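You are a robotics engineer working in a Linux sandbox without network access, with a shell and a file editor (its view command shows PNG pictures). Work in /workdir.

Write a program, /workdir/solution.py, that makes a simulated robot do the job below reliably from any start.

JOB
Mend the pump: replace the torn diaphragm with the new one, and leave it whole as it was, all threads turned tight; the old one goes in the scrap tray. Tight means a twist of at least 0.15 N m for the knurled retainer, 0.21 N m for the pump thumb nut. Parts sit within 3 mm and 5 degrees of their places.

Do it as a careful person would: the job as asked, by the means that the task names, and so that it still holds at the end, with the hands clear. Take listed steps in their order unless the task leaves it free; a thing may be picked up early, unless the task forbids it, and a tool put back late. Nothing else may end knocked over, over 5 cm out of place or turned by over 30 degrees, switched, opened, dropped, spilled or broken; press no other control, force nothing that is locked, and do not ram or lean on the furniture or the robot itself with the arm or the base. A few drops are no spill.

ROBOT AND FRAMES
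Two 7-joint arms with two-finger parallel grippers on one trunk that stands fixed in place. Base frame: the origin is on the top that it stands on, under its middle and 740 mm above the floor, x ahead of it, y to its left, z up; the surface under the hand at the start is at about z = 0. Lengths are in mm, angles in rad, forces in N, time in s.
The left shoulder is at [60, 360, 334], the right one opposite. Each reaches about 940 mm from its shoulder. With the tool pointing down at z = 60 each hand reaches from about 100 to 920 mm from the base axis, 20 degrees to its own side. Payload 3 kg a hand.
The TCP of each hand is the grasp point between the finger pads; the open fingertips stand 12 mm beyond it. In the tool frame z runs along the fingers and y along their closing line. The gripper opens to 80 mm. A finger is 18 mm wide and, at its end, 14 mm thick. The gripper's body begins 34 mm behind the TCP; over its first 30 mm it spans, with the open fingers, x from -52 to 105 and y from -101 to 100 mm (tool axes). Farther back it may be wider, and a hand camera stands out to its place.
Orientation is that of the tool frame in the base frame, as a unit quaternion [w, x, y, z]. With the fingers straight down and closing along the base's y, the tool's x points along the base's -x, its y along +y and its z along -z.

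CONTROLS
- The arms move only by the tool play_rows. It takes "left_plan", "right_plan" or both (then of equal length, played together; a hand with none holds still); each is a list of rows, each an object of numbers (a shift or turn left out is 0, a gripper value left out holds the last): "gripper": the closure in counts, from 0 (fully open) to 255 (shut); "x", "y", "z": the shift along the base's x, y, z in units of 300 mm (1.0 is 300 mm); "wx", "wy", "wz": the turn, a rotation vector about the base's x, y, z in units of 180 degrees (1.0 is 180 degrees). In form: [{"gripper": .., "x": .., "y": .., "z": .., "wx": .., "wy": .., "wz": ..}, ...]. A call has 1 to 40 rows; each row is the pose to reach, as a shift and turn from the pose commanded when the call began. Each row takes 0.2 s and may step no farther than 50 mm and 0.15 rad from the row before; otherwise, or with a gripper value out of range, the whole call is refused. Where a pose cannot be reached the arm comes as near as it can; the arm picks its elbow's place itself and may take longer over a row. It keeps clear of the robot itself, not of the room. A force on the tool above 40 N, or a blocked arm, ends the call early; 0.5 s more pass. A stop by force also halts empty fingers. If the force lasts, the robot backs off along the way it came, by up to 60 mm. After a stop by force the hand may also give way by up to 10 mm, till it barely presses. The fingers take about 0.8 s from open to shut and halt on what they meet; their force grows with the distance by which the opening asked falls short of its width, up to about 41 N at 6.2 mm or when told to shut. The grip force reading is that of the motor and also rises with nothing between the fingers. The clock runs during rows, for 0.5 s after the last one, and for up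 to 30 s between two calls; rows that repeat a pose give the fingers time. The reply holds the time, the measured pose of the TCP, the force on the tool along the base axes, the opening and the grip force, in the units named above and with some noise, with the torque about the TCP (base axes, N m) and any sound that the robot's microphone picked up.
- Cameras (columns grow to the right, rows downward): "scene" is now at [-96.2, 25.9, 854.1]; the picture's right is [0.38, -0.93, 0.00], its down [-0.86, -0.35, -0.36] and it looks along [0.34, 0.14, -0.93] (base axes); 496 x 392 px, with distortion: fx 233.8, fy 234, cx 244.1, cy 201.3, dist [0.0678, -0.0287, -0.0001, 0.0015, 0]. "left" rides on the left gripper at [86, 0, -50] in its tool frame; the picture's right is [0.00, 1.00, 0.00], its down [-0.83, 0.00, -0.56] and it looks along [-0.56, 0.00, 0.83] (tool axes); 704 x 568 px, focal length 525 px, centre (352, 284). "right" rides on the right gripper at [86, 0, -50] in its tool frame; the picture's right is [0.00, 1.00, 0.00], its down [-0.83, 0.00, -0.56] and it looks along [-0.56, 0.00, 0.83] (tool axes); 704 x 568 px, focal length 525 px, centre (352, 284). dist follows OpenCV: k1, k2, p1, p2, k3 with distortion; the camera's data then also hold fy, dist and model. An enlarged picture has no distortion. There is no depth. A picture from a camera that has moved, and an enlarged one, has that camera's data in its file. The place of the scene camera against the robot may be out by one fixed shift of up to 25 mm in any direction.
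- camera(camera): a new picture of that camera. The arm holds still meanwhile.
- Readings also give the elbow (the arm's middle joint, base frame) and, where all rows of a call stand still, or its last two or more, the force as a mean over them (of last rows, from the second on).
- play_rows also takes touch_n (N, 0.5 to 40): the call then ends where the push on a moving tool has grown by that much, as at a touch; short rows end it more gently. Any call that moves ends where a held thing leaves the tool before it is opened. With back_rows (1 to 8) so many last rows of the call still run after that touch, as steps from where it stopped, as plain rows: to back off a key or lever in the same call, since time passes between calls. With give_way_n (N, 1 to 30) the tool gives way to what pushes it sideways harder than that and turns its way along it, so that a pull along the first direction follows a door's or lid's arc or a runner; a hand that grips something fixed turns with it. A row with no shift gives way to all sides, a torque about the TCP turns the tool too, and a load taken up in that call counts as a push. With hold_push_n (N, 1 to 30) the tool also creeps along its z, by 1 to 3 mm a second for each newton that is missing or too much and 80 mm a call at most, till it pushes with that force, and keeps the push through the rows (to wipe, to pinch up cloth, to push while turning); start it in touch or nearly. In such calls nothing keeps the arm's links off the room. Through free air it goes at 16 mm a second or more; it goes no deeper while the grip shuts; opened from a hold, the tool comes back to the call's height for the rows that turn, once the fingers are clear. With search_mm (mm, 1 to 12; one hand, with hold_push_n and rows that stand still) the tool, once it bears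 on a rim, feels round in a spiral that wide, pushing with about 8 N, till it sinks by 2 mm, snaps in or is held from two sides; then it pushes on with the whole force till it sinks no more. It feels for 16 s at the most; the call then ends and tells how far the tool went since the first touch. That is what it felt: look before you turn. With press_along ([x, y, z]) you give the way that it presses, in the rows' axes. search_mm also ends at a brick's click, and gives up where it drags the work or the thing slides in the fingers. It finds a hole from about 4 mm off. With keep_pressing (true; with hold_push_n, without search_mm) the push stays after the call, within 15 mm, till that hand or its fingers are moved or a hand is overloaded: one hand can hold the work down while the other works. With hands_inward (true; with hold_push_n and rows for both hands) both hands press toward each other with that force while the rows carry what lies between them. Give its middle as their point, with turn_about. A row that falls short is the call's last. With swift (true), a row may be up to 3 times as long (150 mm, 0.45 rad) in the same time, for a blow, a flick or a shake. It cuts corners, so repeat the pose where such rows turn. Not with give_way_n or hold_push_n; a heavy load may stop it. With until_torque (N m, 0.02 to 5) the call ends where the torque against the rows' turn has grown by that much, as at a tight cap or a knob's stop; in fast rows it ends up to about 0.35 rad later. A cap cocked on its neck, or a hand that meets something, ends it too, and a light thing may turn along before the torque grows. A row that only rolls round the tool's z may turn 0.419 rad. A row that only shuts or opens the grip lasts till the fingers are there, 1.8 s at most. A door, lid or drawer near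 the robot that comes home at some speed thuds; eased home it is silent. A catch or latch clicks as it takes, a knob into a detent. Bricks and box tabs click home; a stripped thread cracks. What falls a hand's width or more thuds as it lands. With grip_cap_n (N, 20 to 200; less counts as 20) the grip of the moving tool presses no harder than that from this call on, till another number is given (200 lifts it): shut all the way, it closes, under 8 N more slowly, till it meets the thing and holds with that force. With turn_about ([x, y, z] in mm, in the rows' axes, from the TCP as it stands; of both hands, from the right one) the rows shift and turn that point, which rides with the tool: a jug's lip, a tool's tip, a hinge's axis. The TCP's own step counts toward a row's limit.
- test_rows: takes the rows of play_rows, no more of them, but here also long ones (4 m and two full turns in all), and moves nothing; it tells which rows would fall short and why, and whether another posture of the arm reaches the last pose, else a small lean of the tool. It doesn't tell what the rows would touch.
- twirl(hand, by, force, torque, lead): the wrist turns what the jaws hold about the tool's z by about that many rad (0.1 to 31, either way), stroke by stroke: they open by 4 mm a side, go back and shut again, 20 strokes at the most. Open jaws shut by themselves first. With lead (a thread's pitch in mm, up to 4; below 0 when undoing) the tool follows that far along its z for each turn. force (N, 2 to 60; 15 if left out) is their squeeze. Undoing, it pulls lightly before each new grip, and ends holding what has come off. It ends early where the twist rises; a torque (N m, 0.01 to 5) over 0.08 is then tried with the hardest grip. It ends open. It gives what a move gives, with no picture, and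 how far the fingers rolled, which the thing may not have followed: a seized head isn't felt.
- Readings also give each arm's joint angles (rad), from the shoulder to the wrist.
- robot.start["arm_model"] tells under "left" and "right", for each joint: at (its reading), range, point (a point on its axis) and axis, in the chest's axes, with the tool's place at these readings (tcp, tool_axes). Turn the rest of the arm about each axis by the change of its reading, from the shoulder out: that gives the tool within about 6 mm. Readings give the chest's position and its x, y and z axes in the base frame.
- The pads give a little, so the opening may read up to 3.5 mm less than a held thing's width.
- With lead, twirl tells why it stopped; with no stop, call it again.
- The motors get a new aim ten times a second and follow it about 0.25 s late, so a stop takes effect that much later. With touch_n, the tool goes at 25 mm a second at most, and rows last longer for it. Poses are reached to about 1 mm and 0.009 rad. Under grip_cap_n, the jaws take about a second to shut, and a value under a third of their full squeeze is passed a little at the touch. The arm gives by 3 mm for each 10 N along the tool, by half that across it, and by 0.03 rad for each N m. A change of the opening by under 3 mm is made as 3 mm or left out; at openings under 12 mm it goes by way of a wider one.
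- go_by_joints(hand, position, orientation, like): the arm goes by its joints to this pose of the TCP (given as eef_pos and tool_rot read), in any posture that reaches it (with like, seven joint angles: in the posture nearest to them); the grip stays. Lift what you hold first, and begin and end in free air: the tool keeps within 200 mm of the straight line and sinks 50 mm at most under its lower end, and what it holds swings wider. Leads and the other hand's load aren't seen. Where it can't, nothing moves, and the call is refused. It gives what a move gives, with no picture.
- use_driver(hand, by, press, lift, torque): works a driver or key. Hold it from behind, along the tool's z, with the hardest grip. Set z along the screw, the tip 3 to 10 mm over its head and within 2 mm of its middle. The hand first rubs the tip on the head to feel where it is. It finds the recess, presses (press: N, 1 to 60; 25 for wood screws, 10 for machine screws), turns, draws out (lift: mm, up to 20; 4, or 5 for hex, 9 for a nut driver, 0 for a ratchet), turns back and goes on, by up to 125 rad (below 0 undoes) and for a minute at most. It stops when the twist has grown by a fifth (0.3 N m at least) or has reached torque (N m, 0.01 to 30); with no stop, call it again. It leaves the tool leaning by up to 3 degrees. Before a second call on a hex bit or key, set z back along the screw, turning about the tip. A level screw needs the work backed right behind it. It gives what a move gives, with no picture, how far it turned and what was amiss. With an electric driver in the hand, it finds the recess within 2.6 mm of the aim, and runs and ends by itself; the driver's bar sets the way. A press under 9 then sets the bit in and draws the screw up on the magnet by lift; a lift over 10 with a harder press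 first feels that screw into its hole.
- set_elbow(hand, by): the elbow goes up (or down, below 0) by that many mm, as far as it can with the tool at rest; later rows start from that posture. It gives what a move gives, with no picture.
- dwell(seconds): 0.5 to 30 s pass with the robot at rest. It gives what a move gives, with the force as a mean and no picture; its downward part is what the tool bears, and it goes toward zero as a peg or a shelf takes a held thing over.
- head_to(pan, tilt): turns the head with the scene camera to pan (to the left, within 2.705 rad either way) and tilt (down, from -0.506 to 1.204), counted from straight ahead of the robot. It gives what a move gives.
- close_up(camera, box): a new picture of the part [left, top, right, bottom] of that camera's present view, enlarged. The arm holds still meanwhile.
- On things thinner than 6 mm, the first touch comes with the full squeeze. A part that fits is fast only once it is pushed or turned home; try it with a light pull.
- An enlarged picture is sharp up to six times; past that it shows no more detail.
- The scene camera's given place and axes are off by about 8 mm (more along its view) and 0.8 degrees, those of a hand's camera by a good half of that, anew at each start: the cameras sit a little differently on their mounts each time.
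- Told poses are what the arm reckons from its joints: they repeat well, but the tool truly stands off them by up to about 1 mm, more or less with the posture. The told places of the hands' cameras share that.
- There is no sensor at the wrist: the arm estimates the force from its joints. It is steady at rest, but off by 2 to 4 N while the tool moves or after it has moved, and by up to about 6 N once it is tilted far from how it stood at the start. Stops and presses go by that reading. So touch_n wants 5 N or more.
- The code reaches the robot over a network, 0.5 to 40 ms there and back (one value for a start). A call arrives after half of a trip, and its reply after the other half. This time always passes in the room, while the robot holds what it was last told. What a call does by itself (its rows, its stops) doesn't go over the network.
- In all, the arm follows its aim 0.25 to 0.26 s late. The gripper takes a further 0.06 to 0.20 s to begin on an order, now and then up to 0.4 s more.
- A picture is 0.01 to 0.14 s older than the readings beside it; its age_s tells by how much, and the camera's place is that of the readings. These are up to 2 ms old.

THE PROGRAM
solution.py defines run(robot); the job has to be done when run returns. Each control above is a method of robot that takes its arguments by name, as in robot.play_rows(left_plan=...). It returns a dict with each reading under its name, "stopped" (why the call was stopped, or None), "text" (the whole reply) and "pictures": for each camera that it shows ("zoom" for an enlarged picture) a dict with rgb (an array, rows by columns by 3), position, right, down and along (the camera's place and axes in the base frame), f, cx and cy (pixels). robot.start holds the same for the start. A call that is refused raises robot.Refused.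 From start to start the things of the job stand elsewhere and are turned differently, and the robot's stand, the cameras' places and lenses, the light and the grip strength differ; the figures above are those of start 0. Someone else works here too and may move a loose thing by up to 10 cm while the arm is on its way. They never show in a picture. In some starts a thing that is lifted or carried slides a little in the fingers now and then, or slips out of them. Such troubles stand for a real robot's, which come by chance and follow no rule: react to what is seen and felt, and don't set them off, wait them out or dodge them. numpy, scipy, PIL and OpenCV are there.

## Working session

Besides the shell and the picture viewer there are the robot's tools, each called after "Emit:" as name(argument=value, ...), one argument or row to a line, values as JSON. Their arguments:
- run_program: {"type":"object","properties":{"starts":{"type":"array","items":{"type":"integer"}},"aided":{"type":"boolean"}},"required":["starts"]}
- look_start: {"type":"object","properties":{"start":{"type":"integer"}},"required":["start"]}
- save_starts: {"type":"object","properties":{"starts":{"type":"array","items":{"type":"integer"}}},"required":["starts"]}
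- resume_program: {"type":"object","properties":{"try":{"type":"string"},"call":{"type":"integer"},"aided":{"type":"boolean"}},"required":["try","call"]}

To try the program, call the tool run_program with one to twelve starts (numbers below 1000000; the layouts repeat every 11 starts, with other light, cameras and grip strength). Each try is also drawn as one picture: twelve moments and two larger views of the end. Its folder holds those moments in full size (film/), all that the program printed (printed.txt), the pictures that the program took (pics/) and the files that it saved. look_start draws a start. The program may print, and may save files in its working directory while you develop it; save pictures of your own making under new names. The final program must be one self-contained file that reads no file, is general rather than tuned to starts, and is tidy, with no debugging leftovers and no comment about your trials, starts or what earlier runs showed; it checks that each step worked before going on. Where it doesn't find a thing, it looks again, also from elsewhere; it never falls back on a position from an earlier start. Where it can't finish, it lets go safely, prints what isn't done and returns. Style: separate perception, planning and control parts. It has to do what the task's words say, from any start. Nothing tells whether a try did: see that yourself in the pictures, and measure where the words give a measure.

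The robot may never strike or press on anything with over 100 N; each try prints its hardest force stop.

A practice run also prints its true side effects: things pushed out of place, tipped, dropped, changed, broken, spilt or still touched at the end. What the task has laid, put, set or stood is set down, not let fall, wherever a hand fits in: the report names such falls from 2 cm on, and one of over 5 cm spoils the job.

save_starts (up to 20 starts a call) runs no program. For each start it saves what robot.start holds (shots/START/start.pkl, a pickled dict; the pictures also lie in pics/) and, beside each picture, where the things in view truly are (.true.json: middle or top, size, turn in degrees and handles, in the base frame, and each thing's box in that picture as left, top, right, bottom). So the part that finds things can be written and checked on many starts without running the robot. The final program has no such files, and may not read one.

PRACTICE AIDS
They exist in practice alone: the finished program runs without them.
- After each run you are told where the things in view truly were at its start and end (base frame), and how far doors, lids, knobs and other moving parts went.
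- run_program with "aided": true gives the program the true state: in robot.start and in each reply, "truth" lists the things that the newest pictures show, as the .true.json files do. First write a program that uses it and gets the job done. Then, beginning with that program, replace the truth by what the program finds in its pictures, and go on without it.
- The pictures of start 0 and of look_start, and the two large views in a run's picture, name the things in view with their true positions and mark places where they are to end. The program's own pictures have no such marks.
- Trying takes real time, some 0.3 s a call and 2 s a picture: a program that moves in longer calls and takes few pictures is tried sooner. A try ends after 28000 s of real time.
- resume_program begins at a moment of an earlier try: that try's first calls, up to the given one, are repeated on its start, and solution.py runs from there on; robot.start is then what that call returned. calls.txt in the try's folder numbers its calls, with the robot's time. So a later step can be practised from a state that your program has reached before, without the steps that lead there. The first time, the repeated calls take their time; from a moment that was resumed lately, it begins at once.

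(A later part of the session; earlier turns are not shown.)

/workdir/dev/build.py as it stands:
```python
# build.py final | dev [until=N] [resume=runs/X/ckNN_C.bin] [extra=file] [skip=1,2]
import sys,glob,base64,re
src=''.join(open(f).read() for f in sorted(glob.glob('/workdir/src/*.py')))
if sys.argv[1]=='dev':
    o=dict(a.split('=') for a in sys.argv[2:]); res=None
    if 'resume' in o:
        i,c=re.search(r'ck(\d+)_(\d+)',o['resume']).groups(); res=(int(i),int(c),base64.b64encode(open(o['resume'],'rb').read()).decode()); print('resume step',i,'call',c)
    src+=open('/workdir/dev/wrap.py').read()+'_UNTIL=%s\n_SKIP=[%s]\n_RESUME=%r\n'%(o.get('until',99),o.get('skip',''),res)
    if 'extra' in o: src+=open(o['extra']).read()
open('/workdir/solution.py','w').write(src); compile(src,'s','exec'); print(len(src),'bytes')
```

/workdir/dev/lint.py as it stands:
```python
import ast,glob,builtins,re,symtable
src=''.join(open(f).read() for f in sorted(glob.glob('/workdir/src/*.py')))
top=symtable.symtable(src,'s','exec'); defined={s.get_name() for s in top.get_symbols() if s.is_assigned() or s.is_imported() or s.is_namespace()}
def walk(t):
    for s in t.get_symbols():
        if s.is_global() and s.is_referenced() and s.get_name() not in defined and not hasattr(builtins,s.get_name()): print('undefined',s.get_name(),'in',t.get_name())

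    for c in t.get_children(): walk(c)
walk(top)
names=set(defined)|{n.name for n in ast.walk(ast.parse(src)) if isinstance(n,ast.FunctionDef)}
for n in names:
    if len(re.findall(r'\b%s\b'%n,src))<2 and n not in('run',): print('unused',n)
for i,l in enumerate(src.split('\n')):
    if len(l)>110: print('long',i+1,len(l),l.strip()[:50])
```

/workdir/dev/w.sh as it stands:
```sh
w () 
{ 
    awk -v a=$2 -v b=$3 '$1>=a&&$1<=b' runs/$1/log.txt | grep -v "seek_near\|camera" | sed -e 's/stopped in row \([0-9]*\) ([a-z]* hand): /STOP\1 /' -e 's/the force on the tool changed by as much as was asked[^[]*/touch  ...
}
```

```bash
cd /workdir; for s in 0 3 5 8; do echo == $s; grep -E "TRAY|PRINT|find scrap| w [0-9]\.[0-9] |stopped" runs/039_start$s/log.txt | cut -c1-150; done
```

```text
== 0
    9.8  find scrap tray [158.1 -63.0 0.0] y-29.9 t0.0 TRUTH [162.0 -61.0 0] y-120 tNone [-0.  -0.   0.2]
   69.8 TRAY to (-52, -28, 0) 0.2
   69.8 PRINT Trouble: the scrap tray has been knocked aside.
   77.5  find scrap tray [160.8 -61.0 0.0] y-29.8 t0.0 TRUTH [162.0 -61.0 0] y-120 tNone [ 0.2  2.5 -0.5]
   91.5    #52 play r 1  [232.6 -61.4 29.8] y-119.7 t0.1 F [-0.9, 2.0, -0.1] Tz -0.05 w 2.7   
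   94.6    #53 play r 13  [178.4 -76.6 32.3] y-108.2 t0.3 F [0.4, 1.4, -2.5] Tz 0.02 w 2.7   [0.967, 0.227, 0.021, 2.909, -0.712, 0.012, 0.447]
  105.1  find scrap tray [106.1 -90.5 -0.0] y-17.7 t0.0 TRUTH [108.0 -90.0 0] y-108 tNone [ 0.2  2.5 -0.5]
  105.1 TRAY back
  105.1 PRINT Trouble: the scrap tray has been knocked aside.
  107.4  find scrap tray [106.2 -90.5 0.0] y-17.8 t0.0 TRUTH [108.0 -90.0 0] y-108 tNone [ 0.2  2.5 -0.5]
  121.8    #72 play r 1  [177.1 -76.5 30.6] y-107.7 t0.2 F [-0.6, 1.0, -0.2] Tz 0.05 w 2.7   
  125.0    #73 play r 13  [231.5 -62.9 32.3] y-119.9 t0.1 F [1.2, 1.6, -1.3] Tz 0.05 w 2.7   [0.792, 0.262, 0.117, 2.827, -0.552, 0.061, 0.407]
  135.1  find scrap tray [158.2 -61.5 -0.0] y-29.5 t0.0 TRUTH [160.0 -61.0 0] y-120 tNone [ 0.2  2.5 -0.5]
  135.1 TRAY done
== 3
    9.6  find scrap tray [133.1 -129.7 0.0] y-6.7 t0.0 TRUTH [129.0 -132.0 0] y-97 tNone [0.  0.  6.7]
   65.9 TRAY to (45, -40, 0) -0.45
   65.9 PRINT Trouble: the scrap tray has been knocked aside.
   74.3  find scrap tray [127.7 -131.7 -0.0] y-6.8 t0.0 TRUTH [129.0 -132.0 0] y-97 tNone [ 0.7 -1.1  6.2]
   88.1    #49 play r 1  [194.8 -103.9 30.0] y-97.0 t14.2 F [2.3, 0.0, -1.2] Tz 0.09 w 3.0   
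   92.6    #50 play r 20  [248.8 -177.8 31.4] y-122.4 t14.2 F [0.9, 1.6, -0.7] Tz 0.07 w 3.0   [0.735, 0.154, 0.009, 2.944, -0.241, 0.291, -0.023]
  101.5  find scrap tray [175.7 -173.8 -0.0] y-32.4 t0.0 TRUTH [176.0 -174.0 0] y-122 tNone [ 0.7 -1.1  6.2]
  101.5 TRAY back
  101.5 PRINT Trouble: the scrap tray has been knocked aside.
  103.8  find scrap tray [175.5 -174.0 -0.0] y-32.5 t0.0 TRUTH [176.0 -174.0 0] y-122 tNone [ 0.7 -1.1  6.2]
  116.9    #67 play r 1  [247.5 -178.0 30.0] y-122.2 t14.3 F [1.5, 0.3, 0.0] Tz 0.21 w 3.0   
  121.3    #68 play r 19  [198.6 -105.2 31.8] y-97.0 t14.3 F [1.9, 0.3, -3.4] Tz -0.1 w 2.6   [0.913, 0.19, 0.12, 2.862, -0.379, 0.34, -0.042]
  130.9  find scrap tray [131.5 -131.7 0.0] y-6.8 t0.0 TRUTH [132.0 -132.0 0] y-97 tNone [ 0.7 -1.1  6.2]
  130.9 TRAY done
== 5
    9.6  find scrap tray [146.0 -63.6 0.0] y-10.2 t0.0 TRUTH [144.0 -67.0 0] y-100 tNone [-0.   0.  12.2]
   69.1 TRAY to (-35, 30, 0) 0.4
   69.1 PRINT Trouble: the scrap tray has been knocked aside.
   77.1  find scrap tray [142.1 -67.5 0.0] y-10.1 t0.0 TRUTH [144.0 -67.0 0] y-100 tNone [-2.7 -3.7 12.1]
   89.9    #51 play r 1  [166.0 -135.9 29.8] y170.2 t28.8 F [0.7, 0.8, -0.5] Tz -0.14 w 2.7   
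   92.6    #52 play r 11  [159.7 -92.9 33.2] y-169.5 t28.0 F [16.5, -8.1, -2.9] Tz -1.19 w 3.8   [0.654, 0.23, 0.419, 2.808, 0.6, 0.518, 0.311]
  100.9  find scrap tray [119.5 -33.9 0.0] y5.9 t0.0 TRUTH [121.0 -33.0 0] y-84 tNone [-2.7 -3.7 12.1]
  100.9 TRAY back
  100.9 PRINT Trouble: the scrap tray has been knocked aside.
  103.2  find scrap tray [119.6 -33.9 0.0] y5.9 t0.0 TRUTH [121.0 -33.0 0] y-84 tNone [-2.7 -3.7 12.1]
  120.7    #72 play r 1  [113.3 28.8 30.1] y6.1 t0.3 F [-0.8, -1.9, 0.6] Tz -0.01 w 2.5   
  123.7    #73 play r 12  [153.0 -6.0 31.1] y-10.6 t0.4 F [-2.7, 1.3, -1.5] Tz 0.18 w 2.5   [1.176, 0.284, 0.068, 2.78, -0.298, 0.077, -1.419]
  136.2  find scrap tray [141.8 -68.8 0.0] y-10.3 t0.0 TRUTH [143.0 -68.0 0] y-101 tNone [-2.7 -3.7 12.1]
  136.2 TRAY done
== 8
    9.5  find scrap tray [130.3 -139.6 0.0] y-0.2 t0.0 TRUTH [127.0 -140.0 0] y-90 tNone [-0.   0.   4.5]
   42.5 TRAY to (45, -40, 0) -0.45
   42.5 PRINT Trouble: the scrap tray has been knocked aside.
   50.4  find scrap tray [127.0 -140.6 0.0] y-0.2 t0.0 TRUTH [127.0 -140.0 0] y-90 tNone [ 0.8 -2.7  3.3]
   65.0    #37 play r 1  [190.5 -106.1 29.9] y-90.1 t14.1 F [-0.9, -0.2, -0.8] Tz 0.18 w 2.6   
   69.3    #38 play r 19  [242.7 -175.7 32.5] y-115.4 t14.5 F [-0.9, 1.0, -1.5] Tz 0.03 w 2.6   [0.773, 0.145, -0.009, 2.951, -0.319, 0.297, -0.047]
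   78.7  find scrap tray [171.3 -179.4 0.0] y-25.4 t0.0 TRUTH [171.0 -179.0 0] y-115 tNone [ 0.8 -2.7  3.3]
   78.7 TRAY back
   78.7 PRINT Trouble: the scrap tray has been knocked aside.
   81.2  find scrap tray [171.1 -179.4 0.0] y-25.4 t0.0 TRUTH [171.0 -179.0 0] y-115 tNone [ 0.8 -2.7  3.3]
   94.7    #55 play r 1  [243.3 -175.2 30.2] y-115.4 t14.0 F [-0.7, 1.2, 0.4] Tz 0.13 w 2.6   
   99.0    #56 play r 19  [188.8 -104.8 32.4] y-89.8 t14.1 F [-1.3, 0.3, -2.1] Tz 0.11 w 2.6   [0.949, 0.182, 0.108, 2.878, -0.461, 0.33, -0.061]
  109.1  find scrap tray [125.8 -140.3 0.0] y-0.1 t0.0 TRUTH [126.0 -140.0 0] y-90 tNone [ 0.8 -2.7  3.3]
  109.1 TRAY done
```

```bash
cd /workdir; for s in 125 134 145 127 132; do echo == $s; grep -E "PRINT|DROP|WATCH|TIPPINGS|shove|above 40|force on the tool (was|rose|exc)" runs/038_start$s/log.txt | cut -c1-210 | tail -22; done
```

```text
== 125
   52.9 PRINT Trouble: the right arm did not get there: stopped in row 6 (right hand): the force on the tool passed its limit at 50 N (the readings are from after the stop); the commanded pose is now the measur
  653.0 DROP new diaphragm [262.  -8. 202.]
  655.7 PRINT Trouble: forced slip.
  667.6 WATCH new diaphragm [([337.0, -135.0, 11.0], 153.0, 159, [-2.0, 24.0])]
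  735.8 PRINT Trouble: the new diaphragm is held askew.
  735.8 TIPPINGS new diaphragm [-2.9 0.0 -6.4] y0.0 t42.0 21 ['[620.0 -162.1 6.7] y90.0 t42.0', '[620.0 -112.1 6.7] y90.0 t42.0', '[620.0 -161.8 8.6] y90.0 t38.1'] [ 3. 19.  6.]
  763.0 WATCH new diaphragm [([598.0, -200.0, 12.0], 161.0, 178, [9.0, 15.0])]
  798.8 WATCH new diaphragm [([213.0, 135.0, 80.0], 146.0, 180, [78.0, 82.0])]
== 134
  513.8 PRINT Trouble: the right arm did not get there: stopped in row 5 (right hand): the force on the tool passed its limit at 40 N (the readings are from after the stop); the commanded pose is now the measur
  519.4 DROP retainer [273. -73. 130.]
  521.6 PRINT Trouble: forced slip.
  531.3 WATCH retainer [([225.0, -84.0, 7.0], -60.0, 180, [0.0, 13.0])]
  587.6 PRINT Trouble: the right arm did not get there: stopped in row 5 (right hand): the force on the tool passed its limit at 40 N (the readings are from after the stop); the commanded pose is now the measur
  602.2 WATCH retainer [([479.0, -71.0, 7.0], -32.0, 180, [0.0, 13.0])]
  638.5 WATCH retainer [([479.0, -70.0, 7.0], -31.0, 180, [0.0, 13.0])]
== 145
  509.8 PRINT Trouble: the right arm did not get there: stopped in row 5 (right hand): the force on the tool passed its limit at 40 N (the readings are from after the stop); the commanded pose is now the measur
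  515.7 DROP retainer [ 282. -106.  130.]
  518.0 PRINT Trouble: forced slip.
  527.2 WATCH retainer [([273.0, -79.0, 15.0], -56.0, 0, [8.0, 21.0])]
  597.2 PRINT Trouble: the right arm did not get there: stopped in row 4 (right hand): the force on the tool passed its limit at 40 N (the readings are from after the stop); the commanded pose is now the measur
  613.0 WATCH retainer [([496.0, -70.0, 7.0], 151.0, 0, [0.0, 13.0])]
  652.0 WATCH retainer [([496.0, -69.0, 7.0], 152.0, 0, [0.0, 13.0])]
== 127
  504.7 PRINT Trouble: the retainer slipped out of the fingers.
  622.9 DROP new diaphragm [330. 200. 335.]
  625.2 PRINT Trouble: forced slip.
  637.9 WATCH new diaphragm [([328.0, 223.0, 2.0], -29.0, 180, [0.0, 4.0])]
  759.6 PRINT Trouble: the new diaphragm slipped out of the fingers.
  764.4 WATCH new diaphragm [([195.0, 115.0, 82.0], 122.0, 150, [63.0, 102.0])]
  931.1 PRINT Trouble: the fingers met something on their way down.
 1080.9 PRINT Trouble: the new diaphragm is held askew.
 1080.9 TIPPINGS new diaphragm [3.2 0.0 -5.4] y0.0 t42.0 9 ['[600.0 -160.2 12.8] y-90.0 t27.5', '[649.8 -190.0 12.8] y-165.0 t27.5', '[649.8 -220.0 12.8] y180.0 t27.5'] [ 4.  9. 10.]
 1099.7 PRINT Trouble: the new diaphragm may not stand upright yet.
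 1107.4 WATCH new diaphragm [([600.0, -159.0, 11.0], 79.0, 167, [3.0, 19.0])]
 1121.3 PRINT Traceback (most recent call last):
== 132
  507.5 DROP retainer [226.  50. 130.]
  510.2 PRINT Trouble: forced slip.
  518.7 WATCH retainer [([208.0, 14.0, 14.0], 113.0, 90, [-4.0, 32.0])]
  890.2 PRINT Trouble: the fingers met something on their way down.
 1081.1 TIPPINGS retainer [-7.6 0.0 -3.5] y0.0 t96.1 28 ['[600.6 -102.3 17.7] y105.0 t48.7', '[620.0 -82.4 17.7] y90.0 t48.7', '[328.8 -127.9 17.7] y-60.0 t48.7'] [ 4. 19.  3.]
 1120.1 PRINT Traceback (most recent call last):
```

```bash
cd /workdir; . dev/w.sh; w 038_start125 9 75 230 30; grep -l "passed its limit" runs/03[3-8]*/printed.txt | while read f; do echo $f $(grep -c "passed its limit" $f); done
```

```text
 9.5 #10 r 10 [292.7 170.2 400.3] y-179.9 t34.2 F [0.9 -1.0 -3.8] w 80.2 [0.81 0.26 0.201 1.576 0.447 1.646 0.967]
 9.5 find pump [150.3 217.7 0.0] y-149.5 t0.0 TRUTH [151.0 213.5 0.0] y-150 t0 [-0. -0. 3.6]
 9.5 find scrap tray [184.3 -107.8 0.0] y17.3 t0.0 TRUTH [184.0 -112.0 0] y-73 tNone [-0. -0. 3.6]
 9.5 wheel
 30.7 #13 r 13 [224.8 45.3 185.5] y-149.3 t0.0 F [0.3 1.1 -1.2] w 80.2 [0.876 -0.08 0.314 2.594 0.042 0.627 0.618]
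 31.4 #15 r 1 [224.9 45.3 185.5] y-149.3 t0.0 F [0.2 1.2 -1.2] w 80.2 
 35.3 #16 r 12 [42.6 154.4 174.8] y-149.5 t0.3 F [-0.3 -1.3 -1.2] w 80.2 [0.579 0.278 1.018 2.327 -0.37 0.703 1.335]
 37.0 #17 r 6 [42.9 154.3 85.7] y-149.5 t0.2 F [1.5 -0.3 -0.9] w 80.2 
 42.3 #18 r 24 t [42.7 154.3 37.5] y-149.5 t0.2 F [-0.2 -0.6 -0.6] w 80.2 
 44.0 #19 r 1 [44.1 152.8 37.2] y-149.6 t0.3 F [2.4 -5.2 -0.8] w 53.6 
 45.3 #20 r 4 [44.8 153.6 43.6] y-149.9 t0.7 F [5.7 1.7 -18.4] w 53.6 
 50.0 #21 r 21 [200.4 63.0 54.8] y-88.9 t0.4 F [-13.1 -5.0 12.2] w 51.3 [0.232 0.536 0.864 2.482 -0.958 0.485 0.332]
 51.3 #22 r 14 [223.3 65.1 54.4] y-81.8 t0.7 F [-1.5 -3.2 0.0] w 51.7 STOP4 the force on the tool passed its limit at 40 N (the reading [0.185 0.567 0.874 2.449 -0.958 0.515 0.157]
 52.9 #23 r 6 [223.1 66.8 51.0] y-81.8 t0.7 F [-1.2 -1.0 -1.6] w 52.8 STOP6 the force on the tool passed its limit at 50 N (the reading 
 52.9 PRINT Trouble: the right arm did not get there: STOP6 the force on the tool passed its limit at 50 N (the readings are from after the stop); the commanded pose is now the measured one.
 54.2 #24 r 2 [223.1 66.8 51.0] y-81.8 t0.7 F [0.1 -0.3 -1.2] w 74.9 
 56.8 #26 r 10 [223.0 66.3 185.0] y-81.8 t0.7 F [-0.4 -0.8 -2.3] w 74.9 [-0.443 0.344 1.611 2.505 -0.515 0.724 -0.141]
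 56.8 survey
 59.9 #28 r 13 [496.4 -61.4 403.4] y-100.6 t0.4 F [-0.2 -0.4 0.5] w 74.9 [-0.958 0.665 1.862 1.963 -0.646 1.429 -0.307]
 63.8 #29 go_b r 0 [496.7 -61.9 403.4] y-100.4 t0.0 F [2.2 0.6 -1.0] w 74.9 [0.522 -0.099 0.075 2.0 0.009 1.241 -0.798]
 67.1 #31 r 13 [469.8 -129.6 400.6] y179.7 t0.2 F [0.0 1.4 -1.4] w 74.9 [0.438 -0.279 0.068 2.197 0.017 1.222 0.504]
 69.3 #34 r 8 [343.0 -119.7 400.5] y179.9 t33.9 F [1.6 -0.9 -3.1] w 74.9 
 72.0 #37 r 10 [292.9 170.7 400.0] y179.9 t34.0 F [0.2 -1.0 -1.9] w 74.9 [0.709 0.264 0.319 1.583 0.419 1.628 0.988]
 72.0 find pump [205.9 185.5 0.0] y-81.5 t0.0 TRUTH [206.7 182.6 0.0] y-82 t0 [-0. -0. 2.]
 72.0 find scrap tray [184.3 -108.8 0.0] y17.5 t0.0 TRUTH [184.0 -112.0 0] y-73 tNone [-0. -0. 2.]
 72.0 wheel
runs/036_start101/printed.txt 1
runs/036_start103/printed.txt 1
```

```bash
cd /workdir; for s in 101 103; do grep "passed its limit" -B1 -A1 runs/036_start$s/printed.txt | cut -c1-220; done; grep -n "" runs/036_start103/calls.txt | sed -n '18,26p' | cut -c1-200; grep -h "passed its limit" runs/03[0-7]*/log.txt | grep -v PRINT | cut -c1-150 | head -20
```

```text
Trouble: the right arm did not get there: stopped in row 2 (right hand): the arm was blocked (hand on something outside); the commanded pose is now the measured one.
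Trouble: the right arm did not get there: stopped in row 5 (right hand): the force on the tool passed its limit at 49 N (the readings are from after the stop); the commanded pose is now the measured one.
Trouble: the right arm did not get there: stopped in row 3 (right hand): the arm was blocked (hand on something outside); the commanded pose is now the measured one.
Trouble: the right arm did not get there: stopped in row 3 (right hand): the force on the tool passed its limit at 40 N (the readings are from after the stop); the commanded pose is now the measured one.
The pump is mended.
18:18 35.1 s play_rows
19:19 36.7 s play_rows
20:20 38.0 s play_rows
21:21 42.7 s play_rows
22:22 46.0 s play_rows
23:23 47.4 s play_rows
24:24 48.5 s play_rows
25:25 51.0 s play_rows
26:26 51.0 s test_rows
 1108.2    #560 play r 3  [565.9 -177.3 52.1] y112.1 t48.6 F [4.0, 0.1, 1.0] Tz 0.32 w 61.5 stopped in row 2 (right hand): the force on the tool passe
  427.1    #212 play r 1  [402.1 -93.9 36.6] y-91.0 t0.2 F [-0.1, 0.1, -1.0] Tz 0.16 w 47.5 stopped in row 1 (right hand): the force on the tool passe
 1607.9    #1835 play r 12  [429.7 102.5 131.3] y-134.9 t0.1 F [2.4, -2.0, -0.7] Tz 0.06 w 62.1 stopped in row 12 (right hand): the force on the tool 
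 1703.8    #1929 play r 15  [341.6 124.4 94.0] y17.9 t42.7 F [1.7, -2.0, 1.1] Tz 0.17 w 62.1 stopped in row 15 (right hand): the force on the tool pas
 1930.3    #2177 play r 17  [459.5 131.3 231.0] y-90.3 t0.3 F [1.0, -2.0, -1.5] Tz 0.0 w 62.1 stopped in row 12 (right hand): the force on the tool pa
 1048.2    #535 play r 3  [565.5 -177.4 52.4] y111.9 t48.7 F [-1.5, 0.3, 3.7] Tz -0.21 w 61.6 stopped in row 2 (right hand): the force on the tool pas
 1187.3    #612 play r 3  [565.1 -177.1 52.4] y112.4 t48.4 F [-2.8, -0.2, 2.8] Tz -0.33 w 61.6 stopped in row 2 (right hand): the force on the tool pa
 1376.9    #716 play r 8  [570.3 -220.8 55.4] y-45.2 t0.2 F [-0.8, -0.7, 4.1] Tz 0.07 w 47.5 stopped in row 8 (right hand): the force on the tool pass
 1428.1    #748 play r 21  [569.1 -219.2 55.0] y-45.3 t0.6 F [-2.7, 0.3, 3.6] Tz -0.07 w 47.6 stopped in row 21 (right hand): the force on the tool pa
 1483.5    #783 play r 8  [569.9 -220.1 55.0] y-45.0 t0.5 F [-2.2, -0.4, 2.7] Tz -0.01 w 47.6 stopped in row 8 (right hand): the force on the tool pas
 1538.5    #819 play r 3  [570.9 -221.5 48.0] y-45.3 t5.1 F [-0.2, 0.5, 9.6] Tz -0.03 w 47.6 stopped in row 3 (right hand): the force on the tool pass
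 1227.1    #612 play r 3  [590.3 -201.1 50.8] y89.7 t48.5 F [0.5, -1.1, -0.7] Tz -0.11 w 61.7 stopped in row 2 (right hand): the force on the tool pas
 1400.1    #711 play r 10 t [304.8 -129.5 21.0] y-117.7 t0.2 F [-1.7, -1.7, 0.4] Tz -0.15 w 1.6 stopped in row 7 (right hand): the force on the tool p
 1478.2    #755 play r 3  [590.6 -200.3 50.9] y89.7 t48.7 F [-1.4, -1.7, -0.1] Tz -0.28 w 61.6 stopped in row 2 (right hand): the force on the tool pa
 1565.4    #800 play r 3  [590.9 -202.2 49.9] y89.3 t48.3 F [-0.9, -1.1, 1.6] Tz -0.08 w 61.6 stopped in row 3 (right hand): the force on the tool pas
 1314.0    #694 play r 3  [545.8 -177.9 53.9] y112.5 t48.7 F [-0.1, 1.8, 1.8] Tz 0.11 w 61.6 stopped in row 2 (right hand): the force on the tool pass
 1412.2    #745 play r 3  [565.6 -176.9 51.8] y112.4 t48.4 F [-0.2, 1.2, 3.1] Tz 0.23 w 61.6 stopped in row 2 (right hand): the force on the tool pass
 1509.1    #794 play r 3  [548.5 -183.7 42.1] y108.3 t44.6 F [-0.8, -0.1, 2.6] Tz 0.09 w 61.6 stopped in row 3 (right hand): the force on the tool pas
 1607.9    #844 play r 3  [565.8 -177.6 51.7] y112.4 t48.6 F [-0.5, 0.9, 4.4] Tz 0.08 w 61.6 stopped in row 2 (right hand): the force on the tool pass
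 1707.0    #895 play r 3  [565.6 -177.5 52.2] y112.4 t48.5 F [1.8, 0.0, 4.5] Tz 0.29 w 61.6 stopped in row 2 (right hand): the force on the tool passe
```

```bash
cd /workdir; python3 dev/lint.py; timeout 200 python3 dev/mock2.py 3 1 2>&1 | tail -4 | cut -c1-200; python3 dev/build.py final; cp solution.py dev/solution_040.py; cp -r src src_040; awk 'length>112' solution.py | head; head -30 solution.py
```

```text
check the twist of the thumb nut              t 1960 calls 750 cpu 0.0 [234.  70. 226.]
see that the tray is in its place             t 1960 calls 750 cpu 0.0 [234.  70. 226.]
put the pump back in its place                t 1999 calls 767 cpu 0.2 [293. 170. 400.]
2003.4000000002518 170
107581 bytes
"""Replace the diaphragm of the pump and put the pump together again.

Lengths are in mm, angles in rad.  A pose is a 4 x 4 matrix, in the base frame unless said
otherwise.  The file runs from geometry and the parts' shapes through perception, planning and
control to the job itself.
"""
from contextlib import suppress
from copy import copy
from dataclasses import dataclass
from functools import lru_cache, partial
from itertools import chain, islice, product, repeat

import cv2
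import numpy as np
from scipy.spatial.transform import Rotation


class Trouble(Exception):
    """A step did not work."""


class Unreachable(Trouble):
    """A hand has no way to a pose."""


class Lost(Exception):
    """A step is past mending."""


# --------------------------------------------------------------------------------------------
```

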